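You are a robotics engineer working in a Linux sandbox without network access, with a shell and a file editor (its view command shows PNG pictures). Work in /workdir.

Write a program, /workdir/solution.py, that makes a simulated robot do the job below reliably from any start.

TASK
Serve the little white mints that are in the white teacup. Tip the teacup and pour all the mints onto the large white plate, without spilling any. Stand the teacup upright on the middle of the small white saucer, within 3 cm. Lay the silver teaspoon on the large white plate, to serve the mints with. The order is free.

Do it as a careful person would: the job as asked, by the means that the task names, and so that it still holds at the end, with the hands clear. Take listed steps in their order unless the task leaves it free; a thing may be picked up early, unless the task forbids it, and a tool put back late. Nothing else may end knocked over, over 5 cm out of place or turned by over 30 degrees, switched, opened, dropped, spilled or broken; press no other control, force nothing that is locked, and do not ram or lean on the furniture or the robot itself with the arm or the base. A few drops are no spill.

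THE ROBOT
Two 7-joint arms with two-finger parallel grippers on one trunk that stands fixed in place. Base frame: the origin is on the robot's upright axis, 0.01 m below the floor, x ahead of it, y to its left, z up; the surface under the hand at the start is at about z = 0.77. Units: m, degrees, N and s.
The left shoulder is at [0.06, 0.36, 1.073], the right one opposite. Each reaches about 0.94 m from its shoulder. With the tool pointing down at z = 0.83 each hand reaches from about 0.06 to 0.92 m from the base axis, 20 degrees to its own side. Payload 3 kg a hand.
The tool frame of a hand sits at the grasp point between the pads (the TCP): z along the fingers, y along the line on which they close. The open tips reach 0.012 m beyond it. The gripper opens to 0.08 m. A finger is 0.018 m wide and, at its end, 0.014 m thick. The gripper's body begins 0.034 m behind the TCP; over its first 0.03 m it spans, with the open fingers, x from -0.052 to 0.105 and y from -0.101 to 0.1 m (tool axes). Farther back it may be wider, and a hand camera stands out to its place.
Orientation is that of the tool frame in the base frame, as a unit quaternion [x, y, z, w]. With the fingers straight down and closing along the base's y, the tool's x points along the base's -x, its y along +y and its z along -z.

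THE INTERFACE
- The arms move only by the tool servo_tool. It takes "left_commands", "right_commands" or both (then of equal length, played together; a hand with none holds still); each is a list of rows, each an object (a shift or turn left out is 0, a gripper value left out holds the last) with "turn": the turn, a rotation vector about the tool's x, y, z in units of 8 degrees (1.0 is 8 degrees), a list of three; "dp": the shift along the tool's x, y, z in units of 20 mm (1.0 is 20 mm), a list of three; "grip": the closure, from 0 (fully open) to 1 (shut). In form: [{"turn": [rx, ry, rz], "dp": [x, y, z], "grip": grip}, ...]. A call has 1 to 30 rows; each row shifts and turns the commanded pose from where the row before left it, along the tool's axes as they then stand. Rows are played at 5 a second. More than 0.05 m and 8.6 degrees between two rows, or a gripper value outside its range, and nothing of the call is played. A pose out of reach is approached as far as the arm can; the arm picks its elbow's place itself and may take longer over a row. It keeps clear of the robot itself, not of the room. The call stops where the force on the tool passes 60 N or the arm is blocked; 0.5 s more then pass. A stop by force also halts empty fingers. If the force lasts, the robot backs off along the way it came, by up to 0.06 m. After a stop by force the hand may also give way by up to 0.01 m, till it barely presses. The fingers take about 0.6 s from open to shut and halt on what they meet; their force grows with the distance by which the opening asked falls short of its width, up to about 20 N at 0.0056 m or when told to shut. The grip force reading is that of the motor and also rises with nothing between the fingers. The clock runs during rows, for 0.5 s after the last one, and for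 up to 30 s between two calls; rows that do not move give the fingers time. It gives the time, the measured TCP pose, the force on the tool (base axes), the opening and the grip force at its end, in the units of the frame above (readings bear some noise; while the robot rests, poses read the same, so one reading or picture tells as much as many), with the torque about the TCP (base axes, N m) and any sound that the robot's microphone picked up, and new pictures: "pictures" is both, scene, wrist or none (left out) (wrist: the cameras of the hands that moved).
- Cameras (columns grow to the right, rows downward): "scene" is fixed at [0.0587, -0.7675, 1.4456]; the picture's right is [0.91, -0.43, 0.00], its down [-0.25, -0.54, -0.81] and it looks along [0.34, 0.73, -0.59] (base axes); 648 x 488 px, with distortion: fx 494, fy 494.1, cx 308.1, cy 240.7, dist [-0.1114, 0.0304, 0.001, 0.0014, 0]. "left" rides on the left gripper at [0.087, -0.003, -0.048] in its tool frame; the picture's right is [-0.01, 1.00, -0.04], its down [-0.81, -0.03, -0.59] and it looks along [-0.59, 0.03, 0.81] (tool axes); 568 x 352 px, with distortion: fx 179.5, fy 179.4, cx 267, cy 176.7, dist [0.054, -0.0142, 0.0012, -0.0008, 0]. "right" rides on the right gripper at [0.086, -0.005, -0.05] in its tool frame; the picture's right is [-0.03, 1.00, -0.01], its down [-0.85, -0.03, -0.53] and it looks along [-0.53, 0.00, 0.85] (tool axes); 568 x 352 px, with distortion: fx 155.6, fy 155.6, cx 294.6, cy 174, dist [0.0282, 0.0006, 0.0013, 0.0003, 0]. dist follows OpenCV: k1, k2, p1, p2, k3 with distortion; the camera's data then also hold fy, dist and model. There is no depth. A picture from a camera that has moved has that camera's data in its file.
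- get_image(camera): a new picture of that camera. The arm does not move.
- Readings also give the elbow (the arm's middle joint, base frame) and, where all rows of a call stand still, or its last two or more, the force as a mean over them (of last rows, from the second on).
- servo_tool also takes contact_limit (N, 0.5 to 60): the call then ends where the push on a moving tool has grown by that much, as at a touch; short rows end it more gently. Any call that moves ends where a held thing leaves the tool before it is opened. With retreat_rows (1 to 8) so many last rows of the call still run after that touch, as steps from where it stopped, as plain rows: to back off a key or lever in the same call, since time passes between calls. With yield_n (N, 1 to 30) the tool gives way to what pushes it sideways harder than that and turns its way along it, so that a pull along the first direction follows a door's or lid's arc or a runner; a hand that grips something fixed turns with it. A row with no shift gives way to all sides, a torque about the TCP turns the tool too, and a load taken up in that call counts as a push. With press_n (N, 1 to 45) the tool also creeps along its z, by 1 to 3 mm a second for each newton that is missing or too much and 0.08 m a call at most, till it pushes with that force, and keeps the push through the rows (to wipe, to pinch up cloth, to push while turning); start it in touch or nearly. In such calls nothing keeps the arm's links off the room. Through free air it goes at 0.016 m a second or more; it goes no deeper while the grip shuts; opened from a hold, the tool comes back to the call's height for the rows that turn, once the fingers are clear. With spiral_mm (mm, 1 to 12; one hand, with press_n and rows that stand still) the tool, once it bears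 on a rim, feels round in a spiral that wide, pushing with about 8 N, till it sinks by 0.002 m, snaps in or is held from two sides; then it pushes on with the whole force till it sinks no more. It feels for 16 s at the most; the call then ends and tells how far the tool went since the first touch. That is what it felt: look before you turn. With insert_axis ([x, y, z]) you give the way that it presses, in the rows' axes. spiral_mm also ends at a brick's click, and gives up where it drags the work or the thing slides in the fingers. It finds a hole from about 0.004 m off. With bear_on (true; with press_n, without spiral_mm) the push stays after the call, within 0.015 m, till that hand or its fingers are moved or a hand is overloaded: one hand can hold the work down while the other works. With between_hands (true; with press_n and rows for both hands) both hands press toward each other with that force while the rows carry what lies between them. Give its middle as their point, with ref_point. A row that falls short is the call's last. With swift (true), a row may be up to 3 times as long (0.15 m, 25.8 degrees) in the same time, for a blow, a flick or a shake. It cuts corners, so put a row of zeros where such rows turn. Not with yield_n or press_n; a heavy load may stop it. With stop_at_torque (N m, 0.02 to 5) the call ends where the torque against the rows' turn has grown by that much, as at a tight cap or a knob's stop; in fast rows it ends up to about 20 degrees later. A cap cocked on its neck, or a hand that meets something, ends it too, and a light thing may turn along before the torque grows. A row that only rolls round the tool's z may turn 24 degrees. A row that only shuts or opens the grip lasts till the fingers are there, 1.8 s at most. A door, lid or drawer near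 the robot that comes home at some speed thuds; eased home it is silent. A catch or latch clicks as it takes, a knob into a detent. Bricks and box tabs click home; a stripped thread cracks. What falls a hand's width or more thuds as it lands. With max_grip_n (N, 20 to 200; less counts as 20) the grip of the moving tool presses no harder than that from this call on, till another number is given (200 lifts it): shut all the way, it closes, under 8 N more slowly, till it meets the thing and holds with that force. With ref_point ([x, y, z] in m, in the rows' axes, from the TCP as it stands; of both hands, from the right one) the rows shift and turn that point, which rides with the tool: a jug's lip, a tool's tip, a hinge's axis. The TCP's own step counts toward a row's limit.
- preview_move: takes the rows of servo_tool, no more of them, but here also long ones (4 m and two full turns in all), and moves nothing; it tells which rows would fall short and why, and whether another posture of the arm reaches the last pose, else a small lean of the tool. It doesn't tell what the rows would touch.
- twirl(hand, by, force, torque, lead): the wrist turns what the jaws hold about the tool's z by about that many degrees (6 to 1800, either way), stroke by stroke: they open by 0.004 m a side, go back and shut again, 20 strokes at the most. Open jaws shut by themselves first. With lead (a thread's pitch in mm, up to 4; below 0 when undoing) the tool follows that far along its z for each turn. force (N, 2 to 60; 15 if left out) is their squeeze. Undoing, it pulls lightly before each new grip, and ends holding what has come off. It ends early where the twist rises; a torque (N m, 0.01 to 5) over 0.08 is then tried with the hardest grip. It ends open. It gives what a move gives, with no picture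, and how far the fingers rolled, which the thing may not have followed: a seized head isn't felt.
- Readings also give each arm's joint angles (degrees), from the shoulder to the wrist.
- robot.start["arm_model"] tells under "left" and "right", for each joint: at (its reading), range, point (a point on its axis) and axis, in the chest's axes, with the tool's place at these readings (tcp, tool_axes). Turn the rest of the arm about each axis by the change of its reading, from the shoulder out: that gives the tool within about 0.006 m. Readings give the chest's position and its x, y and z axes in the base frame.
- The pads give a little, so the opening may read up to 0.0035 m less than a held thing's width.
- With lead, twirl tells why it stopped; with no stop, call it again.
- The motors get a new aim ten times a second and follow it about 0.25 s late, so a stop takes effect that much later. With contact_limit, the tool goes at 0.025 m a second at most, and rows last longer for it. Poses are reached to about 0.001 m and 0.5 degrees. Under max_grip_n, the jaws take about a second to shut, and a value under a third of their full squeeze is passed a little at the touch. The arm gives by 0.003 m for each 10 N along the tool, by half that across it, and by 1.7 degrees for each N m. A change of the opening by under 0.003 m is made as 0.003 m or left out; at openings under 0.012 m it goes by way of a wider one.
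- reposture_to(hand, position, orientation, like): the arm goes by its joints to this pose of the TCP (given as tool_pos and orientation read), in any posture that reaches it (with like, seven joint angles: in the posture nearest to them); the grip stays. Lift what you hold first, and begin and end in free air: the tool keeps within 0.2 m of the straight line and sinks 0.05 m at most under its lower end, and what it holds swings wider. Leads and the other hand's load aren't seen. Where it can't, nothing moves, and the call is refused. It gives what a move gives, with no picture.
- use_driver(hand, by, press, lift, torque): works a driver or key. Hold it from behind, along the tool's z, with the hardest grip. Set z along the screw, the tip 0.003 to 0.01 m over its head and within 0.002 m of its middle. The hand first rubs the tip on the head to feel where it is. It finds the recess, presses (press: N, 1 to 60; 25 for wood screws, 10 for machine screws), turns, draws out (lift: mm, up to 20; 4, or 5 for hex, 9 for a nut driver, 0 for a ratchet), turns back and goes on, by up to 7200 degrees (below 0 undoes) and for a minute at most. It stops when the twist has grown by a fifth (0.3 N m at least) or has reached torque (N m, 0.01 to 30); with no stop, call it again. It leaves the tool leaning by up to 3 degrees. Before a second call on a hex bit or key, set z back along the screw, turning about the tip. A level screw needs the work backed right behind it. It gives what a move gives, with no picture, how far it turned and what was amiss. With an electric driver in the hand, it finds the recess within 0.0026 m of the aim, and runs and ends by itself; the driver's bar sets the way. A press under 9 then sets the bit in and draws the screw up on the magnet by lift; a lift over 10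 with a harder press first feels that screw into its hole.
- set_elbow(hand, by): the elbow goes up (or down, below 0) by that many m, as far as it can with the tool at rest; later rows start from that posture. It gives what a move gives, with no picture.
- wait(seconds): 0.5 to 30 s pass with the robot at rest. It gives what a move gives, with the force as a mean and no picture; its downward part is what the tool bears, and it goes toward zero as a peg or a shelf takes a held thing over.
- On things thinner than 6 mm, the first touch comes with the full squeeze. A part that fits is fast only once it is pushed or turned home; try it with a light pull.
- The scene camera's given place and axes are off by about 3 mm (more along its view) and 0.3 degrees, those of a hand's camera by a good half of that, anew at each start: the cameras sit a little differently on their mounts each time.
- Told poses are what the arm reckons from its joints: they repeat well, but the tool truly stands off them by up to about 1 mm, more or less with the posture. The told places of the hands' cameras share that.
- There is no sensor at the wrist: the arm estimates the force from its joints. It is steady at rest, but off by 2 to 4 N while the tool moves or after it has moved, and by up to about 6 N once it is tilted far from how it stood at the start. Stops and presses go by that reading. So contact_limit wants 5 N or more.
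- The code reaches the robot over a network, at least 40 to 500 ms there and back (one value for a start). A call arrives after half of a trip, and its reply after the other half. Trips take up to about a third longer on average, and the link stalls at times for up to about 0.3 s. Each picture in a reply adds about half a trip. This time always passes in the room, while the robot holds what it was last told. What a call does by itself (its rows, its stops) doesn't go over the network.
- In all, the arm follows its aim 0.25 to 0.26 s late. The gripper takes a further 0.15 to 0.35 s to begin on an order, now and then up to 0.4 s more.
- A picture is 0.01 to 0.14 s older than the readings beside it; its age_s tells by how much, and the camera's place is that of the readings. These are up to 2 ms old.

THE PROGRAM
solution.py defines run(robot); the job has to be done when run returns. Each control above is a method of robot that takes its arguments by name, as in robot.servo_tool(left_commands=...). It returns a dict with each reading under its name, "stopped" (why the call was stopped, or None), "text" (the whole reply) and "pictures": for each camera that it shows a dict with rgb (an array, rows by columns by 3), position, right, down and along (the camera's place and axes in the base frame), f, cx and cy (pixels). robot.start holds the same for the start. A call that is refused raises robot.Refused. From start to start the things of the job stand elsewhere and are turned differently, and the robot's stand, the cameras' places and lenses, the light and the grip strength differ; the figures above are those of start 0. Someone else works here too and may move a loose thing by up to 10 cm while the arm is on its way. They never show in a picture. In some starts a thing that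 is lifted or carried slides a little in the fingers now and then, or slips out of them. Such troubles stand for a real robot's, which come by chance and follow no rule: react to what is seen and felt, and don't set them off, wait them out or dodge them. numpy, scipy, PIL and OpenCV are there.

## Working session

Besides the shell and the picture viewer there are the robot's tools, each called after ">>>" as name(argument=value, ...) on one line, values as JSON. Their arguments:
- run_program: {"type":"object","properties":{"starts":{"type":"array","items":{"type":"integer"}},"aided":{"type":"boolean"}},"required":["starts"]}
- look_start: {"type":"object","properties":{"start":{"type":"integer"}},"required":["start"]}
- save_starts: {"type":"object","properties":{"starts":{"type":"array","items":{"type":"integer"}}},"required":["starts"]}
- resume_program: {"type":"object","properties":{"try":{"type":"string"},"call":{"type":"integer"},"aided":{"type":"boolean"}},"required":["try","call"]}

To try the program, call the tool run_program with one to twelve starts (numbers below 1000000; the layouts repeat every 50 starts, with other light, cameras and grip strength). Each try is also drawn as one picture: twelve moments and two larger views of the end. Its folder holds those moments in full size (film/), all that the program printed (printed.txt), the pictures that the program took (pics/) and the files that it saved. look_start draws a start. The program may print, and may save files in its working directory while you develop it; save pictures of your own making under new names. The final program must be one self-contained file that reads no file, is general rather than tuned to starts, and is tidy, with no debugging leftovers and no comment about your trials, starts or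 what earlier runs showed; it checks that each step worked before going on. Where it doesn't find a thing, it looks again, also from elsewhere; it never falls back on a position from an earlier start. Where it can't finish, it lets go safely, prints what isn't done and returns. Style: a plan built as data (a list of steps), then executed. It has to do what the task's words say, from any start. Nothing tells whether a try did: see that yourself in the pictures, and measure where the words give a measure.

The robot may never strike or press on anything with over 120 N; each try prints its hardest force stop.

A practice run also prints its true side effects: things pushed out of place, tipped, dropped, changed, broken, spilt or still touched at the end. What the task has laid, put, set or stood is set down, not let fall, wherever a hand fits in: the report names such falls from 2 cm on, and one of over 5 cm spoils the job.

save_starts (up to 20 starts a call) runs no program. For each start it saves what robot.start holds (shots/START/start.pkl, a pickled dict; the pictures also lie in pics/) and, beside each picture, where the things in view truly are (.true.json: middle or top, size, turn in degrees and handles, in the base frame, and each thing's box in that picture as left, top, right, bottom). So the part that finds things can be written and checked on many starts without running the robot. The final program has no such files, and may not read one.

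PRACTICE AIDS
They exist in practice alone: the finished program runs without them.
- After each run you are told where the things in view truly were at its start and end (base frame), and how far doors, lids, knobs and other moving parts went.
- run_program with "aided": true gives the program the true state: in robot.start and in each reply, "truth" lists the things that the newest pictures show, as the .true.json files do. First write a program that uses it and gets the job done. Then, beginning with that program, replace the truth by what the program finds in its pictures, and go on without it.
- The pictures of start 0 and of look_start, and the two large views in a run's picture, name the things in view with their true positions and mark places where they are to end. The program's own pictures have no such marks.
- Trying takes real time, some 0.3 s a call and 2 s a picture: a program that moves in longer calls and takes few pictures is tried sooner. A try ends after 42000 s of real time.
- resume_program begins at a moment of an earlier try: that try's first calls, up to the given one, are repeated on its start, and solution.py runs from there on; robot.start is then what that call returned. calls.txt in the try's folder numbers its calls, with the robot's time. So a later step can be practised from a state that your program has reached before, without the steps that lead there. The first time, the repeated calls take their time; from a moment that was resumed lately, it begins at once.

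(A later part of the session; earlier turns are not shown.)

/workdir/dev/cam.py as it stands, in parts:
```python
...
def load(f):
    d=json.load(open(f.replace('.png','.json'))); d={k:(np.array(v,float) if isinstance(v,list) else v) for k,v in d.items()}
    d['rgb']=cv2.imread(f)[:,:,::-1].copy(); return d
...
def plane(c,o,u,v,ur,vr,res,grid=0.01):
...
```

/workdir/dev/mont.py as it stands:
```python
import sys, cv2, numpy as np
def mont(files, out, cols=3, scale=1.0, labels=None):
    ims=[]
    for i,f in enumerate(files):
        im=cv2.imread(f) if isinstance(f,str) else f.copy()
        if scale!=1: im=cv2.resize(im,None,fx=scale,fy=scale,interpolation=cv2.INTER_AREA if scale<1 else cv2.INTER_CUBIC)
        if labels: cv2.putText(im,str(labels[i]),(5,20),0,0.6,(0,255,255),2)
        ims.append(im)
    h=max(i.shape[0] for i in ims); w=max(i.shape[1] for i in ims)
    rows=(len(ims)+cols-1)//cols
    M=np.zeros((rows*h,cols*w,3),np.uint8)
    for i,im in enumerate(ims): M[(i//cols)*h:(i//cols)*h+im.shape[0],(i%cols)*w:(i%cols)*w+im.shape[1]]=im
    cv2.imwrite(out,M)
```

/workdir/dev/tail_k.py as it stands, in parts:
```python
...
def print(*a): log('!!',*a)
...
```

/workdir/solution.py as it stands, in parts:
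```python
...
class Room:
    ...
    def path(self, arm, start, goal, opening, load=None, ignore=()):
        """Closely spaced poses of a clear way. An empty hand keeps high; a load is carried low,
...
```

>>> run_program(starts=[43,44,45,46,47,48])

```text
start 43: the program ran to its end; ended at 737 s after 297 calls; force stops 0; side effects: none; picture: runs/051_start43/film.png
truly, at the start (base frame, m): teacup middle [0.674, -0.07, 0.797], turned -26.0 degrees; side plate middle [0.419, -0.276, 0.776], turned -21.0 degrees; saucer top [0.443, 0.015, 0.773], turned 91.0 degrees; teaspoon middle [0.854, 0.237, 0.773], turned 91.0 degrees; poetry book middle [0.72, -0.467, 0.798], turned 90.0 degrees; travel book middle [0.72, -0.467, 0.778], turned 103.0 degrees; tumbler middle [0.674, 0.172, 0.812], turned 110.0 degrees; saucer middle [0.443, 0.015, 0.776], turned 91.0 degrees; mug middle [0.729, 0.318, 0.814], turned 167.0 degrees; napkin middle [0.689, -0.7, 0.768], its own corners [[0.792, -0.8, 0.767], [0.792, -0.793, 0.768], [0.785, -0.796, 0.769], [0.781, -0.798, 0.771]], 26% lying open; tea timer middle [0.813, 0.092, 0.825], turned 84.0 degrees
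truly, at the end (base frame, m): teacup middle [0.458, 0.009, 0.804], turned -10.0 degrees; side plate middle [0.419, -0.276, 0.776], turned -21.0 degrees; saucer top [0.443, 0.015, 0.773], turned 91.0 degrees; teaspoon middle [0.43, -0.244, 0.782], turned -17.0 degrees; water jug middle [0.67, 0.744, 0.871], turned 58.0 degrees
Done: find the things on the table.
Trying to pour all the mints onto the plate: the cup has slipped in the fingers
Done: pour all the mints onto the plate.
Done: stand the cup on the middle of the saucer.
Done: lay the spoon on the plate.
Done: put back what was slid aside.
Done: see that the cup is still on the saucer.
Done: clear the hands.

start 44: the program ran to its end; ended at 1475 s after 576 calls; force stops 0; side effects: none; picture: runs/051_start44/film.png
truly, at the start (base frame, m): teacup middle [0.603, -0.193, 0.792], turned 162.0 degrees; side plate middle [0.474, -0.416, 0.771], turned -107.0 degrees; saucer top [0.562, 0.262, 0.767], turned 112.0 degrees; teaspoon middle [0.796, 0.085, 0.768], turned -83.0 degrees; tumbler middle [0.658, 0.135, 0.807], turned 106.0 degrees; mug middle [0.761, 0.264, 0.809], turned 180.0 degrees; saucer middle [0.562, 0.262, 0.771], turned 112.0 degrees; tea timer middle [0.805, -0.07, 0.823], turned 130.0 degrees; sugar bowl lid middle [0.9, 0.077, 0.837], turned 141.0 degrees; sugar bowl middle [0.9, 0.077, 0.794], turned 141.0 degrees; mug middle [0.723, 0.418, 0.809], turned 95.0 degrees
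truly, at the end (base frame, m): teacup middle [0.557, 0.271, 0.798], turned 112.0 degrees; side plate middle [0.475, -0.415, 0.771], turned -108.0 degrees; saucer top [0.562, 0.262, 0.767], turned 112.0 degrees; teaspoon middle [0.483, -0.382, 0.777], turned 170.0 degrees; water jug middle [0.684, 0.625, 0.866], turned 81.0 degrees
truly, parts that move: kettle lid turns from 0 (shut) to 82 (open) degrees: -0 at the start, -0 to -0 on the way, -0 at the end
Done: find the things on the table.
Done: pour all the mints onto the plate.
Done: stand the cup on the middle of the saucer.
Trying to lay the spoon on the plate: stopped in row 6 (right hand): the held thing left the tool; the commanded pose is now the measured one
Trying to lay the spoon on the plate: stopped in row 6 (right hand): the held thing left the tool; the commanded pose is now the measured one
Trying to lay the spoon on the plate: the spoon is not where it was
Trying to lay the spoon on the plate: stopped in row 3 (right hand): the held thing left the tool; the commanded pose is now the measured one
Done: lay the spoon on the plate.
Done: put back what was slid aside.
Done: see that the cup is still on the saucer.
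Done: clear the hands.

start 45: the program ran to its end; ended at 1475 s after 682 calls; force stops 0; side effects: none; picture: runs/051_start45/film.png
truly, at the start (base frame, m): teacup middle [0.448, -0.087, 0.788], turned 62.0 degrees; side plate middle [0.369, -0.359, 0.767], turned -11.0 degrees; saucer top [0.354, 0.152, 0.763], turned -93.0 degrees; teaspoon middle [0.688, 0.22, 0.764], turned -89.0 degrees; tumbler middle [0.575, 0.185, 0.803], turned 79.0 degrees; tea timer middle [0.687, 0.053, 0.818], turned 99.0 degrees; poetry book middle [0.688, -0.38, 0.789], turned 70.0 degrees; travel book middle [0.688, -0.38, 0.769], turned 83.0 degrees; saucer middle [0.354, 0.152, 0.767], turned -93.0 degrees; mug middle [0.669, 0.381, 0.805], turned -164.0 degrees; sugar bowl lid middle [0.864, 0.191, 0.833], turned 147.0 degrees; sugar bowl middle [0.864, 0.191, 0.79], turned 147.0 degrees; teapot lid middle [0.839, 0.384, 0.886], turned 80.0 degrees; teapot middle [0.838, 0.381, 0.817], turned 80.0 degrees
truly, at the end (base frame, m): teacup middle [0.354, 0.156, 0.794], turned 80.0 degrees; side plate middle [0.369, -0.359, 0.767], turned -11.0 degrees; saucer top [0.354, 0.152, 0.763], turned -93.0 degrees; teaspoon middle [0.377, -0.334, 0.771], turned -13.0 degrees; mug middle [0.592, 0.522, 0.805], turned 157.0 degrees
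truly, parts that move: kettle lid turns from 0 (shut) to 82 (open) degrees: -0 at the start, -0 to -0 on the way, -0 at the end; spray bottle trigger turns from 0 (shut) to 20 (open) degrees: -0 at the start, -0 to -0 on the way, -0 at the end
Done: find the things on the table.
Trying to pour all the mints onto the plate: the cup has slipped in the fingers
Trying to pour all the mints onto the plate: the cup has slipped in the fingers
Trying to pour all the mints onto the plate: the cup has slipped in the fingers
Done: pour all the mints onto the plate.
Done: stand the cup on the middle of the saucer.
Trying to lay the spoon on the plate: stopped in row 16 (left hand): the held thing left the tool; the commanded pose is now the measured one
Done: lay the spoon on the plate.
Done: put back what was slid aside.
Done: see that the cup is still on the saucer.
Done: clear the hands.

start 46: the program ran to its end; ended at 1201 s after 569 calls; force stops 0; side effects: none; picture: runs/051_start46/film.png
truly, at the start (base frame, m): teacup middle [0.636, -0.201, 0.786], turned 74.0 degrees; side plate middle [0.375, -0.382, 0.765], turned 61.0 degrees; saucer top [0.449, 0.003, 0.761], turned 122.0 degrees; teaspoon middle [0.781, 0.229, 0.762], turned 73.0 degrees; tea timer middle [0.723, 0.088, 0.814], turned 81.0 degrees; tumbler middle [0.656, 0.152, 0.801], turned 96.0 degrees; saucer middle [0.449, 0.003, 0.765], turned 122.0 degrees; sugar bowl lid middle [0.896, 0.147, 0.831], turned 66.0 degrees; mug middle [0.689, 0.289, 0.802], turned -153.0 degrees; sugar bowl middle [0.896, 0.147, 0.787], turned 66.0 degrees; lid middle [1.006, 0.11, 0.862], turned 76.0 degrees; poetry book middle [0.624, -0.477, 0.787], turned 87.0 degrees; travel book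 middle [0.624, -0.477, 0.766], turned 100.0 degrees; tea tin middle [1.006, 0.11, 0.811], turned 76.0 degrees
truly, at the end (base frame, m): teacup middle [0.448, 0.016, 0.792], turned 89.0 degrees; side plate middle [0.375, -0.382, 0.765], turned 61.0 degrees; saucer top [0.449, 0.003, 0.761], turned 122.0 degrees; teaspoon middle [0.352, -0.352, 0.77], turned 28.0 degrees; water jug middle [0.687, 0.622, 0.86], turned 120.0 degrees; poetry book middle [0.624, -0.477, 0.787], turned 87.0 degrees
truly, parts that move: kettle lid turns from 0 (shut) to 82 (open) degrees: -0 at the start, -0 to -0 on the way, -0 at the end
Done: find the things on the table.
Trying to pour all the mints onto the plate: the cup has slipped in the fingers
Trying to pour all the mints onto the plate: the cup has slipped in the fingers
Trying to pour all the mints onto the plate: the cup has slipped in the fingers
Done: pour all the mints onto the plate.
Done: stand the cup on the middle of the saucer.
Done: lay the spoon on the plate.
Done: put back what was slid aside.
Done: see that the cup is still on the saucer.
Done: clear the hands.

start 47: the program ran to its end; ended at 708 s after 301 calls; force stops 0; side effects: none; picture: runs/051_start47/film.png
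truly, at the start (base frame, m): teacup middle [0.66, -0.089, 0.795], turned -154.0 degrees; side plate middle [0.415, -0.409, 0.774], turned -42.0 degrees; saucer top [0.442, 0.189, 0.77], turned -51.0 degrees; teaspoon middle [0.664, 0.017, 0.771], turned 169.0 degrees; saucer middle [0.442, 0.189, 0.774], turned -51.0 degrees; tumbler middle [0.717, 0.143, 0.81], turned 96.0 degrees; mug middle [0.669, 0.294, 0.811], turned -130.0 degrees; tea timer middle [0.781, 0.027, 0.823], turned 82.0 degrees; poetry book middle [0.716, -0.476, 0.796], turned 36.0 degrees; travel book middle [0.716, -0.476, 0.775], turned 49.0 degrees; sugar bowl lid middle [0.871, 0.12, 0.84], turned 118.0 degrees
truly, at the end (base frame, m): teacup middle [0.437, 0.179, 0.801], turned -122.0 degrees; side plate middle [0.415, -0.409, 0.774], turned -42.0 degrees; saucer top [0.442, 0.189, 0.77], turned -51.0 degrees; teaspoon middle [0.412, -0.382, 0.778], turned -179.0 degrees; water jug middle [0.631, 0.624, 0.869], turned 55.0 degrees
truly, parts that move: kettle lid turns from 0 (shut) to 82 (open) degrees: -0 at the start, -0 to -0 on the way, -0 at the end
Done: find the things on the table.
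Done: pour all the mints onto the plate.
Done: stand the cup on the middle of the saucer.
Trying to lay the spoon on the plate: the spoon has moved
Done: lay the spoon on the plate.
Done: put back what was slid aside.
Done: see that the cup is still on the saucer.
Done: clear the hands.

start 48: the program ran to its end; ended at 633 s after 239 calls; force stops 0; side effects: none; picture: runs/051_start48/film.png
truly, at the start (base frame, m): teacup middle [0.632, -0.181, 0.785], turned -123.0 degrees; side plate middle [0.38, -0.404, 0.764], turned 84.0 degrees; saucer top [0.512, 0.166, 0.761], turned -6.0 degrees; teaspoon middle [0.684, 0.05, 0.762], turned -72.0 degrees; poetry book middle [0.633, -0.419, 0.786], turned 122.0 degrees; travel book middle [0.633, -0.419, 0.766], turned 135.0 degrees; tumbler middle [0.664, 0.189, 0.8], turned 121.0 degrees; tea timer middle [0.763, 0.095, 0.813], turned 88.0 degrees; saucer middle [0.512, 0.166, 0.764], turned -6.0 degrees
truly, at the end (base frame, m): teacup middle [0.506, 0.157, 0.792], turned -150.0 degrees; side plate middle [0.38, -0.404, 0.764], turned 84.0 degrees; saucer top [0.512, 0.166, 0.761], turned -6.0 degrees; teaspoon middle [0.354, -0.388, 0.769], turned 56.0 degrees; water jug middle [0.629, 0.655, 0.859], turned 109.0 degrees
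truly, parts that move: kettle lid turns from 0 (shut) to 82 (open) degrees: -0 at the start, -0 to -0 on the way, -0 at the end
Done: find the things on the table.
Done: pour all the mints onto the plate.
Done: stand the cup on the middle of the saucer.
Done: lay the spoon on the plate.
Done: put back what was slid aside.
Done: see that the cup is still on the saucer.
Done: clear the hands.
```

```bash
cd /workdir/dev; cat > ends.py <<'E'
import sys,glob,json,numpy as np,cv2,cam
from mont import mont
def tile(run,c,R,size):
    fs=[f for f in sorted(glob.glob(f'../runs/{run}/pics/*.png'),key=lambda f:int(f.split('/')[-1].split('_')[0])) if 'scene' not in f]
    ok=[f for f in fs for p in [np.array(json.load(open(f[:-3]+'json'))['position'])] if np.hypot(*(p[:2]-c[:2]))<.11 and abs(p[2]-c[2]-.24)<.03]
    k=min(map(cam.load,ok[-2:]),key=lambda k:np.hypot(*(k['position'][:2]-c[:2])))
    im=cam.plane(k,c,(0,-1,0),(1,0,0),(-R,R),(-R,R),2*R/size,grid=0)[:size,:size].astype(float)
    lo,hi=np.percentile(im,[.5,99.7]); return ((im-lo)/(hi-lo)*255).clip(0,255).astype(np.uint8)
def show(E):
    ims=[];L=[]
    for run,(s,p) in E.items():
        ims+=[tile(run,np.array(s)+[0,0,.01],.095,250),tile(run,np.array(p),.125,250)]; L+=[run.split('start')[1],'']
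    mont(ims,'../tmp/a.jpg',6,1,L)
if __name__=='__main__':
    show({'050_start37':((.377,.171,.758),(.419,-.332,.762)),'050_start38':((.511,.344,.759),(.412,-.246,.763)),'050_start39':((.385,.174,.762),(.361,-.353,.765)),
    '050_start40':((.348,.131,.775),(.587,-.244,.778)),'050_start41':((.389,.41,.771),(.437,-.247,.774)),'050_start42':((.488,.272,.774),(.413,-.45,.778)),
    '051_start43':((.443,.015,.773),(.419,-.276,.776)),'051_start44':((.562,.262,.767),(.475,-.415,.771)),'051_start45':((.354,.152,.763),(.369,-.359,.767)),
    '051_start46':((.449,.003,.761),(.375,-.382,.765)),'051_start47':((.442,.189,.77),(.415,-.409,.774)),'051_start48':((.512,.166,.761),(.38,-.404,.764))})
E
python ends.py
```

```text
(no output)
```

View /workdir/tmp/a.jpg

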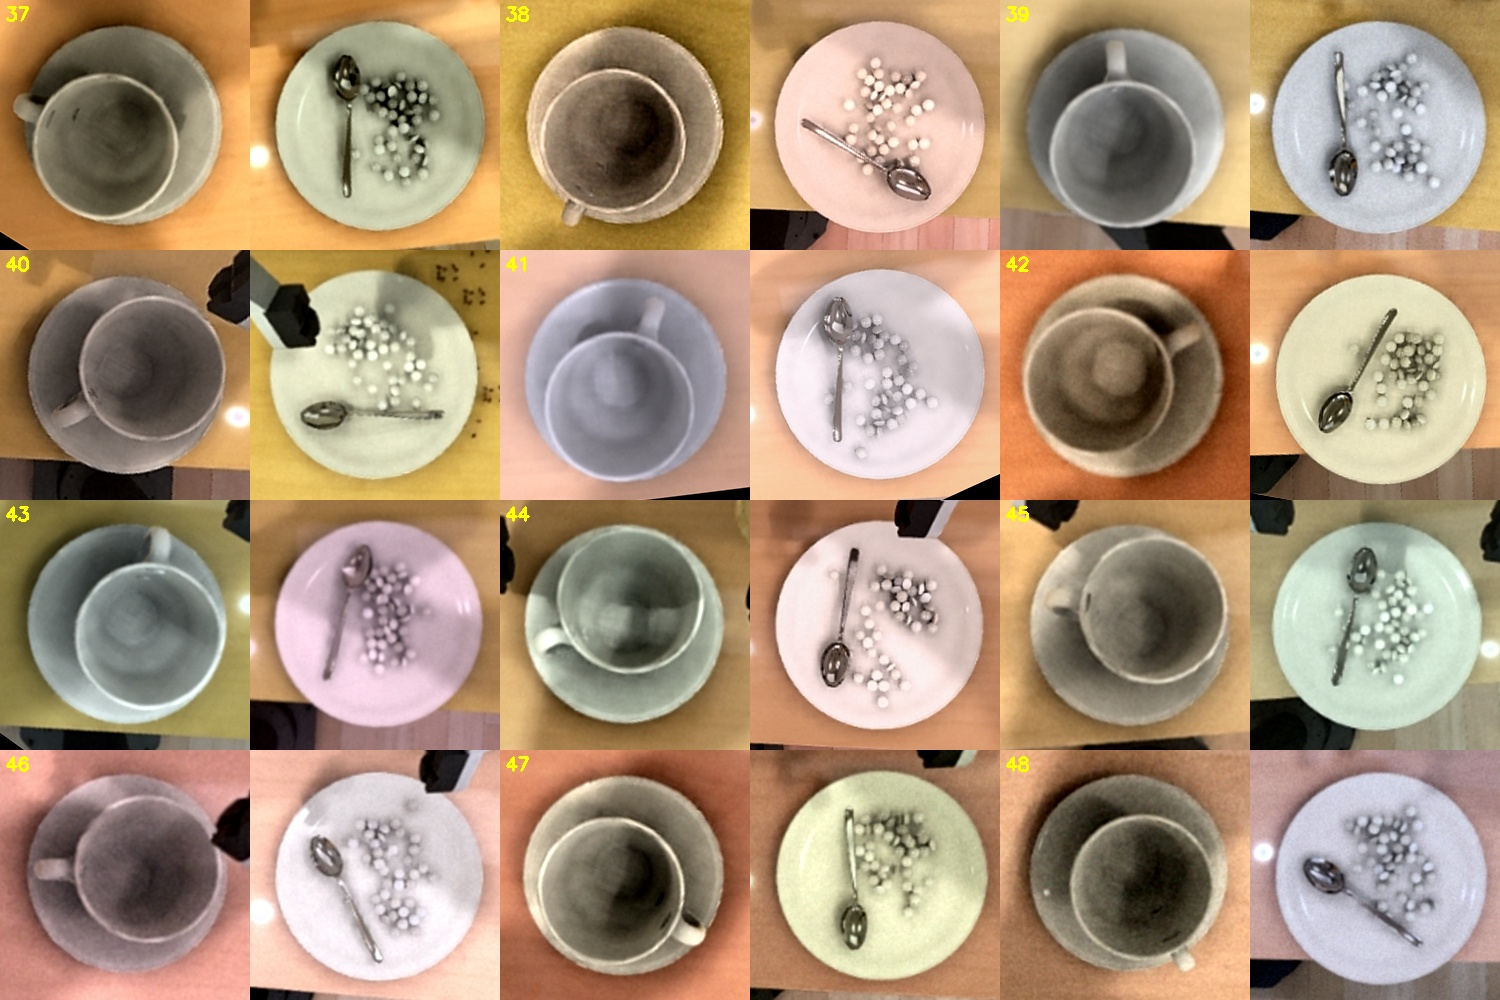

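```bash
cd /workdir && cmp solution.py tmp/final_v3.py && echo "same as v3" && wc -l solution.py && python3 -c "import ast;ast.parse(open('solution.py').read());print('parses')" && grep -n -i -E "truth|open\(|pickle|imwrite|\.save\(|debug|start [0-9]+" solution.py; sed -n 1,60p solution.py; echo ...; tail -n 90 solution.py
```

```text
same as v3
1518 solution.py
parses
"""Serve the mints: pour them from the teacup onto the plate, stand the cup on the
saucer and lay the teaspoon on the plate. A thing that hems the spoon in is slid
aside for the while and put back.

Poses are 4 x 4 matrices in the base frame; lengths are in m and angles in degrees.
"""
import contextlib
import functools
import itertools
from collections import namedtuple

import cv2
import numpy as np
from numpy.linalg import inv, norm
from scipy import ndimage, optimize
from scipy.spatial.transform import Rotation


# ---------------------------------------------------------------- geometry

def unit(v):
    return v / np.maximum(norm(v, axis=-1, keepdims=True), 1e-9)


def dot(a, b):
    return (a * b).sum(-1)


def wrap(angle):
    return (angle + 180) % 360 - 180


def heading(angle):
    """Level unit vector(s) at this bearing."""
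    a = np.radians(angle)
    return np.stack([np.cos(a), np.sin(a), np.zeros_like(a)], -1)


def bearing(v):
    return np.degrees(np.arctan2(v[..., 1], v[..., 0]))


def gap(a, b):
    """Distance between places as seen from above."""
    return norm(np.asarray(a)[..., :2] - np.asarray(b)[..., :2], axis=-1)


def shift(x=0.0, y=0.0, z=0.0):
    pose = np.eye(4)
    pose[:3, 3] = x, y, z
    return pose


def turn(axis, angle):
    i, j = {"x": (1, 2), "y": (2, 0), "z": (0, 1)}[axis]
    c, s, _ = heading(angle)
    pose = np.eye(4)
    pose[[i, i, j, j], [i, j, i, j]] = c, -s, s, c
    return pose

...


class Hold:
    """A grasp once the fingers are shut: keeps track of how the thing sits in them."""

    def __init__(self, rig, grasp):
        self.rig, self.grasp = rig, grasp
        self.hand, self.kind, self.pose, self.seat = grasp.hand, grasp.kind, grasp.pose, grasp.seat
        self.width = rig.opening(self.hand)
        self.slip = np.zeros(2)
        self.tries_to_let_go = 0
        if self.kind == "cup":
            self.camera_error, _ = fit_cup(rig.view(self.hand, zoom=CLOSE_UP), self.cup_seen(), [(-0.007, 0.007)] * 3)

    def slipped(self, swing, slide):
        """The seat of a cup that has swung about the pads and slid along its own axis."""
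        return turn("y", swing) @ self.grasp.seat @ shift(z=-slide)

    def cup_seen(self):
        """How the cup's pose in the camera's view depends on the camera's error and on a new slip."""
        tool = self.rig.pose(self.hand)
        return lambda x, y, z, *slip: tool @ shift(x, y, z) @ (self.slipped(*slip) if slip else self.seat)

    def look_for_slip(self):
        view = self.rig.view(self.hand, zoom=CLOSE_UP)
        play = [(error - 0.002, error + 0.002) for error in self.camera_error]
        _, unchanged = fit_cup(view, self.cup_seen(), play)
        values, changed = fit_cup(view, self.cup_seen(), play + [(-40, 2), (-0.002, 0.03)])
        if changed > max(1.25 * unchanged, 0.33):
            self.slip, self.seat = values[3:], self.slipped(*values[3:])

    def is_lost(self):
        return self.rig.is_empty(self.hand)

    def check(self, look=False):
        """Feels that the thing is still held; looks at the cup if asked or if the fingers have moved."""
        if self.is_lost():
            raise Trouble(f"the {self.kind} is not in the hand")
        if self.kind == "cup" and (look or abs(self.rig.opening(self.hand) - self.width) > 0.00025):
            self.width = self.rig.opening(self.hand)
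            self.look_for_slip()
            if any(abs(self.slip) > MOST_SLIP) and not self.tries_to_let_go:
                raise Trouble("the cup has slipped in the fingers")

    def carry(self, poses):
        for part in in_parts(poses, 4 if self.kind == "cup" else 20):
            self.rig.follow(self.hand, part)
            self.check()


# ---------------------------------------------------------------- the plan

Step = namedtuple("Step", "goal actions is_done")

PLAN = [
    Step("find the things on the table", [Job.survey], Job.knows_the_table),
    Step("pour all the mints onto the plate", [Job.take_cup_to_pour, Job.pour, Job.stand_cup], Job.cup_is_empty),
    Step("stand the cup on the middle of the saucer", [Job.take_cup_to_stand, Job.stand_cup], Job.cup_is_on_saucer),
    Step("lay the spoon on the plate", [Job.make_room, Job.take_spoon, Job.lay_spoon], Job.spoon_is_on_plate),
    Step("put back what was slid aside", [Job.slide_neighbour_back], Job.neighbours_are_back),
    Step("see that the cup is still on the saucer", [Job.take_cup_to_stand, Job.stand_cup], Job.cup_is_on_saucer),
    Step("clear the hands", [Job.let_go, Job.clear_hands], Job.hands_are_clear),
]
ATTEMPTS = 10


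def carry_out(step, job, failures):
    """Does a step until its check holds; after a failure it puts down what it holds and looks anew."""
    failed = False
    for attempt in range(ATTEMPTS + 1):
        try:
            if failed or job.held:
                job.start_afresh()
            failed = False
            if step.is_done(job):
                return True
            for action in step.actions if attempt < ATTEMPTS else ():
                action(job)
        except failures as failure:
            print(f"Trying to {step.goal}: {failure}")
            failed = True
    return False


def run(robot):
    job = Job(robot)
    for step in PLAN:
        possible = step is PLAN[0] or job.knows_the_table()
        done = possible and carry_out(step, job, (Trouble, robot.Refused))
        print(f"{'Done' if done else 'NOT done'}: {step.goal}.")
```

>>> run_program(starts=[49])

```text
start 49: the program ran to its end; ended at 970 s after 384 calls; force stops 0; side effects: none; picture: runs/052_start49/film.png
truly, at the start (base frame, m): teacup middle [0.656, -0.016, 0.781], turned -50.0 degrees; side plate middle [0.475, -0.4, 0.76], turned 90.0 degrees; saucer top [0.4, 0.141, 0.756], turned -111.0 degrees; teaspoon middle [0.774, 0.261, 0.757], turned 84.0 degrees; tumbler middle [0.66, 0.177, 0.796], turned 112.0 degrees; poetry book middle [0.762, -0.434, 0.782], turned 60.0 degrees; saucer middle [0.4, 0.141, 0.76], turned -111.0 degrees; tea timer middle [0.789, 0.094, 0.809], turned 91.0 degrees; travel book middle [0.762, -0.434, 0.762], turned 73.0 degrees; mug middle [0.664, 0.375, 0.798], turned -142.0 degrees
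truly, at the end (base frame, m): teacup middle [0.413, 0.137, 0.787], turned -39.0 degrees; side plate middle [0.476, -0.4, 0.76], turned 90.0 degrees; saucer top [0.4, 0.141, 0.756], turned -111.0 degrees; teaspoon middle [0.468, -0.367, 0.765], turned -165.0 degrees; water jug middle [0.639, 0.757, 0.855], turned 113.0 degrees
truly, parts that move: kettle lid turns from 0 (shut) to 82 (open) degrees: -0 at the start, -0 to -0 on the way, -0 at the end; spray bottle trigger turns from 0 (shut) to 20 (open) degrees: -0 at the start, -0 to -0 on the way, -0 at the end
Done: find the things on the table.
Done: pour all the mints onto the plate.
Done: stand the cup on the middle of the saucer.
Trying to lay the spoon on the plate: stopped in row 20 (left hand): the held thing left the tool; the commanded pose is now the measured one
Trying to lay the spoon on the plate: the spoon is not where it was
Done: lay the spoon on the plate.
Done: put back what was slid aside.
Done: see that the cup is still on the saucer.
Done: clear the hands.
```

View /workdir/runs/052_start49/film.png

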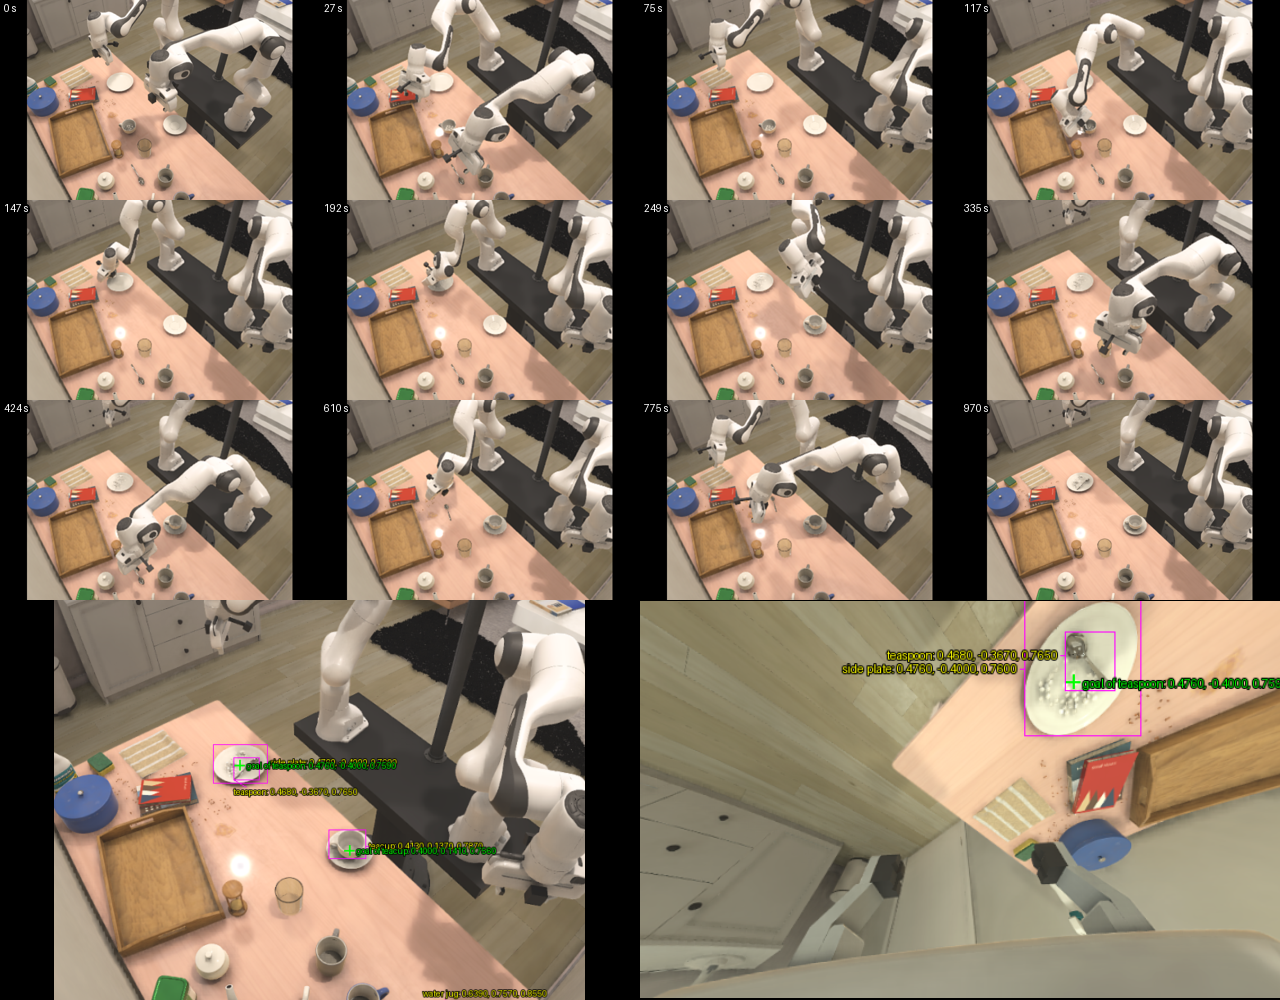

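```bash
cd /workdir/runs/052_start49 && ls film && ls pics | grep png | tail -n 14
```

```text
00_0s.png
01_27s.png
02_75s.png
03_117s.png
04_147s.png
05_192s.png
06_249s.png
07_335s.png
08_424s.png
09_610s.png
10_775s.png
11_970s.png
384_right.png
386_right.png
388_right.png
391_right.png
395_right.png
402_right.png
408_right.png
410_right.png
412_right.png
414_right.png
422_left.png
424_left.png
426_left.png
428_left.png
```

```bash
cd /workdir && python3 -c "
from PIL import Image
n=['412_right','414_right','426_left','428_left']
ims=[Image.open(f'runs/052_start49/pics/{k}.png').convert('RGB') for k in n]
w,h=ims[0].size
s=1.5
W,H=int(w*s),int(h*s)
m=Image.new('RGB',(2*W,2*H))
for i,im in enumerate(ims): m.paste(im.resize((W,H),Image.LANCZOS),((i%2)*W,(i//2)*H))
m.save('tmp/end49.jpg',quality=92)
"
```

```text
(no output)
```

View /workdir/tmp/end49.jpg

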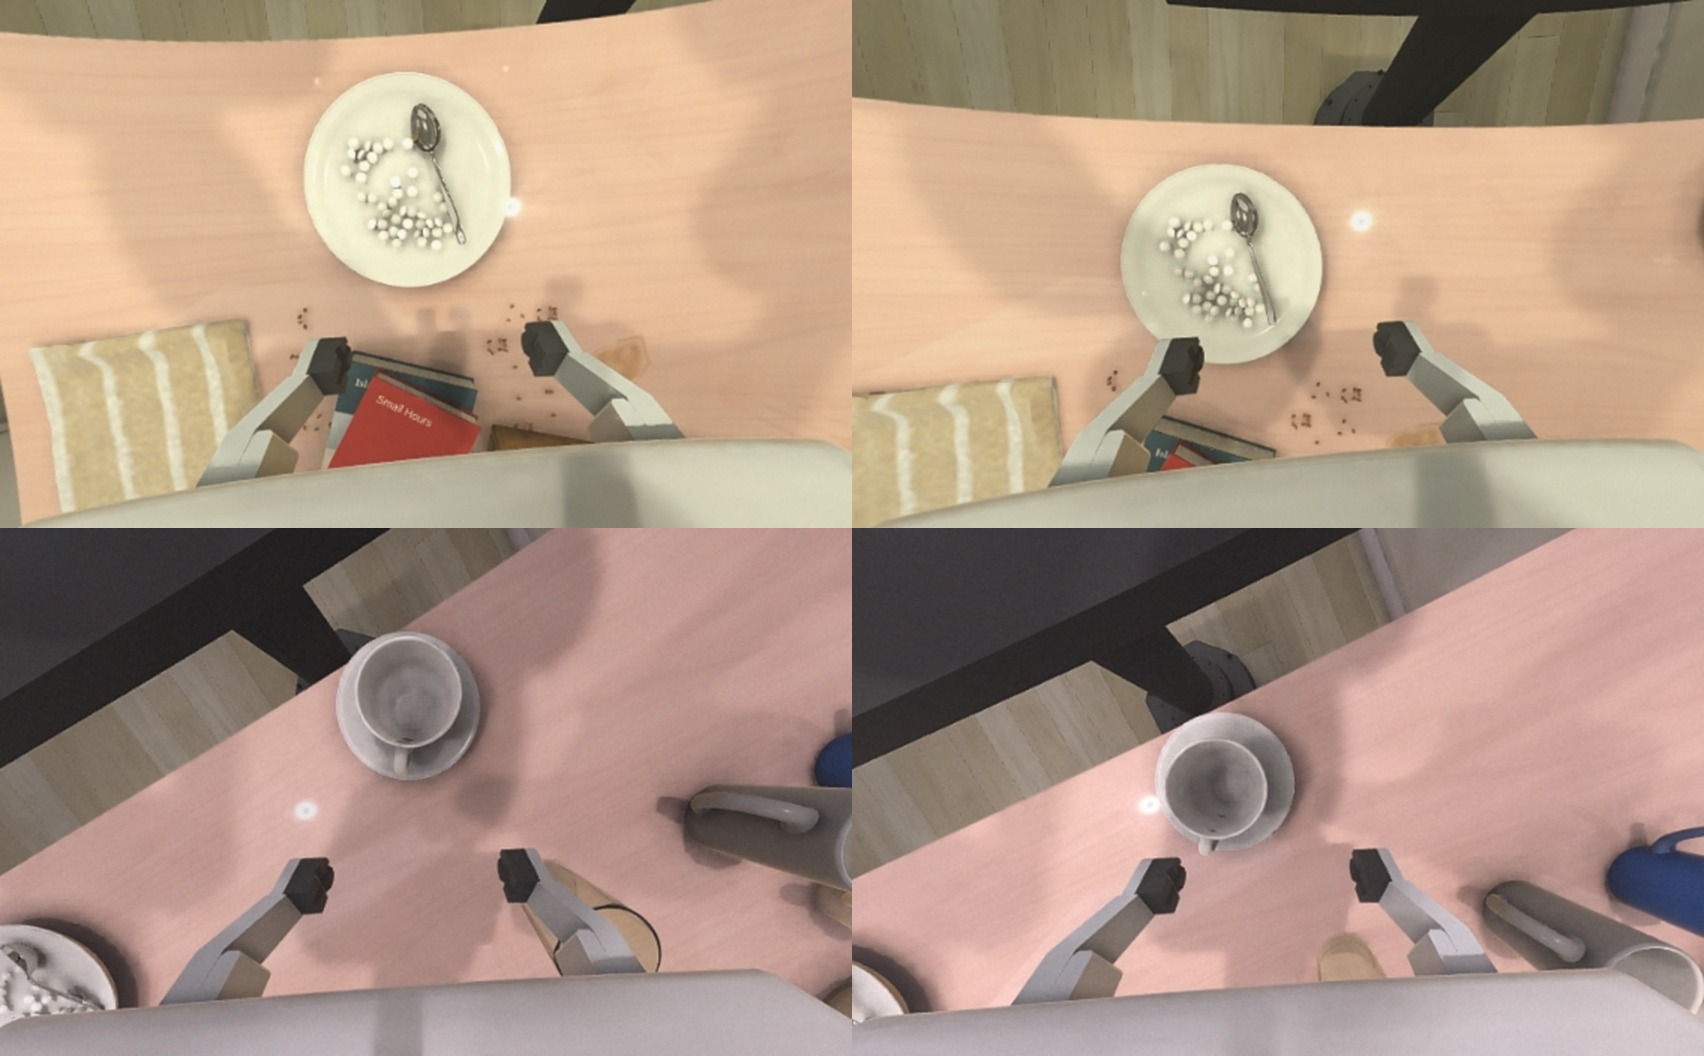

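>>> run_program(starts=[186])

```text
start 186: the program ran to its end; ended at 1162 s after 495 calls; force stops 0; side effects: none; picture: runs/053_start186/film.png
truly, at the start (base frame, m): teacup middle [0.607, 0.14, 0.797], turned 54.0 degrees; side plate middle [0.418, -0.383, 0.776], turned 54.0 degrees; saucer top [0.457, 0.392, 0.772], turned -60.0 degrees; teaspoon middle [0.802, 0.337, 0.773], turned 90.0 degrees; tumbler middle [0.724, 0.328, 0.812], turned 96.0 degrees; poetry book middle [0.693, -0.334, 0.797], turned 132.0 degrees; tea timer middle [0.778, 0.22, 0.829], turned 139.0 degrees; travel book middle [0.693, -0.334, 0.777], turned 145.0 degrees; mug middle [0.72, 0.435, 0.813], turned -156.0 degrees; saucer middle [0.457, 0.392, 0.776], turned -60.0 degrees; sugar bowl lid middle [0.905, 0.325, 0.842], turned 124.0 degrees; sugar bowl middle [0.905, 0.325, 0.798], turned 124.0 degrees; mug middle [0.665, 0.624, 0.813], turned 133.0 degrees; milk jug middle [0.797, 0.584, 0.816], turned -143.0 degrees; lid middle [1.012, 0.283, 0.873], turned 90.0 degrees; napkin middle [0.688, -0.582, 0.768], its own corners [[0.795, -0.677, 0.766], [0.795, -0.671, 0.768], [0.788, -0.673, 0.769], [0.784, -0.676, 0.77]], 26% lying open
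truly, at the end (base frame, m): teacup middle [0.466, 0.385, 0.803], turned -28.0 degrees; side plate middle [0.418, -0.383, 0.776], turned 54.0 degrees; saucer top [0.457, 0.392, 0.772], turned -60.0 degrees; teaspoon middle [0.421, -0.356, 0.779], turned -1.0 degrees; saucer middle [0.457, 0.392, 0.776], turned -60.0 degrees; water jug middle [0.606, 0.859, 0.871], turned 67.0 degrees; mug middle [0.665, 0.624, 0.813], turned 133.0 degrees
truly, parts that move: spray bottle trigger turns from 0 (shut) to 20 (open) degrees: -0 at the start, -0 to -0 on the way, -0 at the end
Done: find the things on the table.
Done: pour all the mints onto the plate.
Done: stand the cup on the middle of the saucer.
Trying to lay the spoon on the plate: the spoon has moved
Trying to lay the spoon on the plate: stopped in row 17 (left hand): the held thing left the tool; the commanded pose is now the measured one
Done: lay the spoon on the plate.
Done: put back what was slid aside.
Done: see that the cup is still on the saucer.
Done: clear the hands.
```

View /workdir/runs/053_start186/film.png

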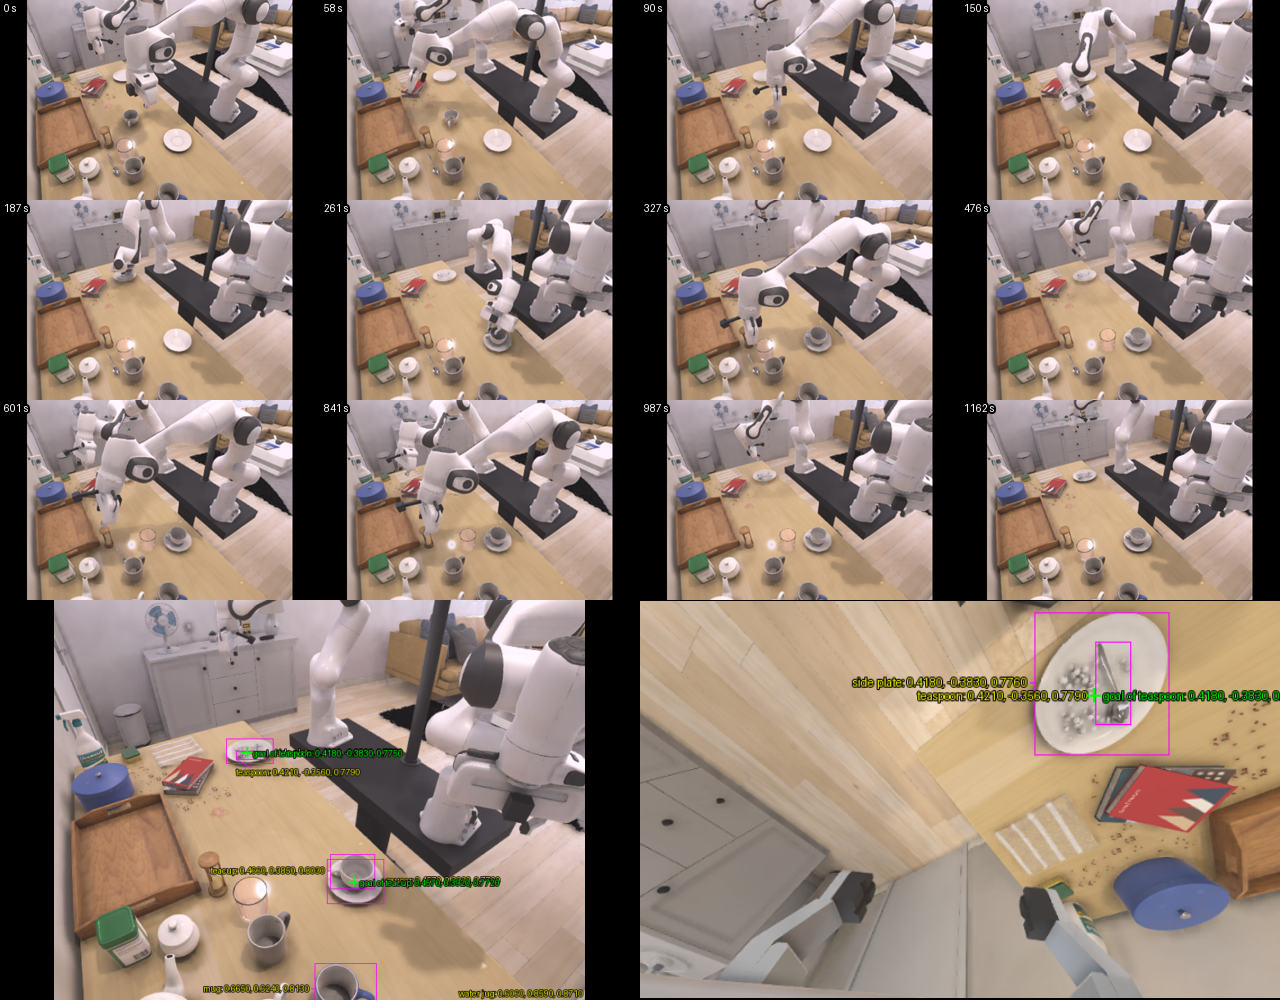

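```bash
cd /workdir && python3 -c "
from PIL import Image
import glob,os
fs=sorted(glob.glob('runs/053_start186/pics/*.png'),key=lambda p:int(os.path.basename(p).split('_')[0]))
r=[f for f in fs if 'right' in f][-2:]
l=[f for f in fs if 'left' in f][-2:]
print(r,l)
ims=[Image.open(f).convert('RGB') for f in r+l]
w,h=ims[0].size
s=1.5
W,H=int(w*s),int(h*s)
m=Image.new('RGB',(2*W,2*H))
for i,im in enumerate(ims): m.paste(im.resize((W,H),Image.LANCZOS),((i%2)*W,(i//2)*H))
m.save('tmp/end186.jpg',quality=92)
"; cmp solution.py tmp/final_v3.py && echo unchanged
```

```text
['runs/053_start186/pics/523_right.png', 'runs/053_start186/pics/526_right.png'] ['runs/053_start186/pics/540_left.png', 'runs/053_start186/pics/542_left.png']
unchanged
```

View /workdir/tmp/end186.jpg

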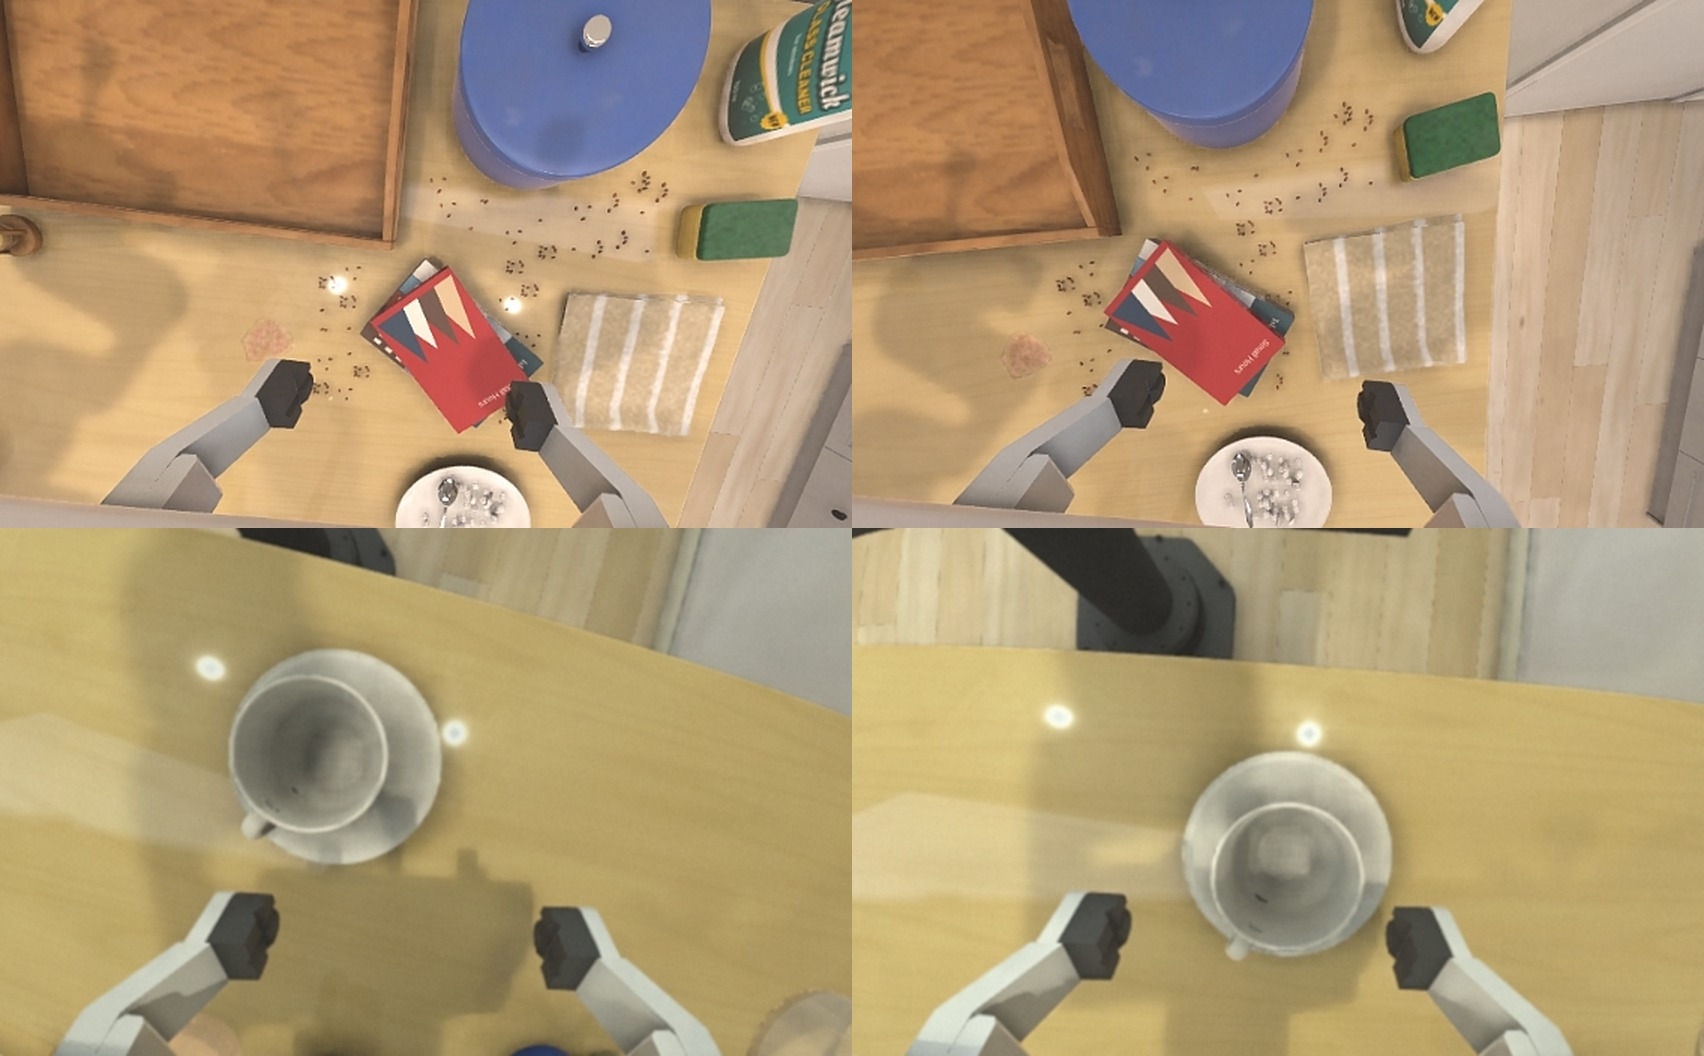

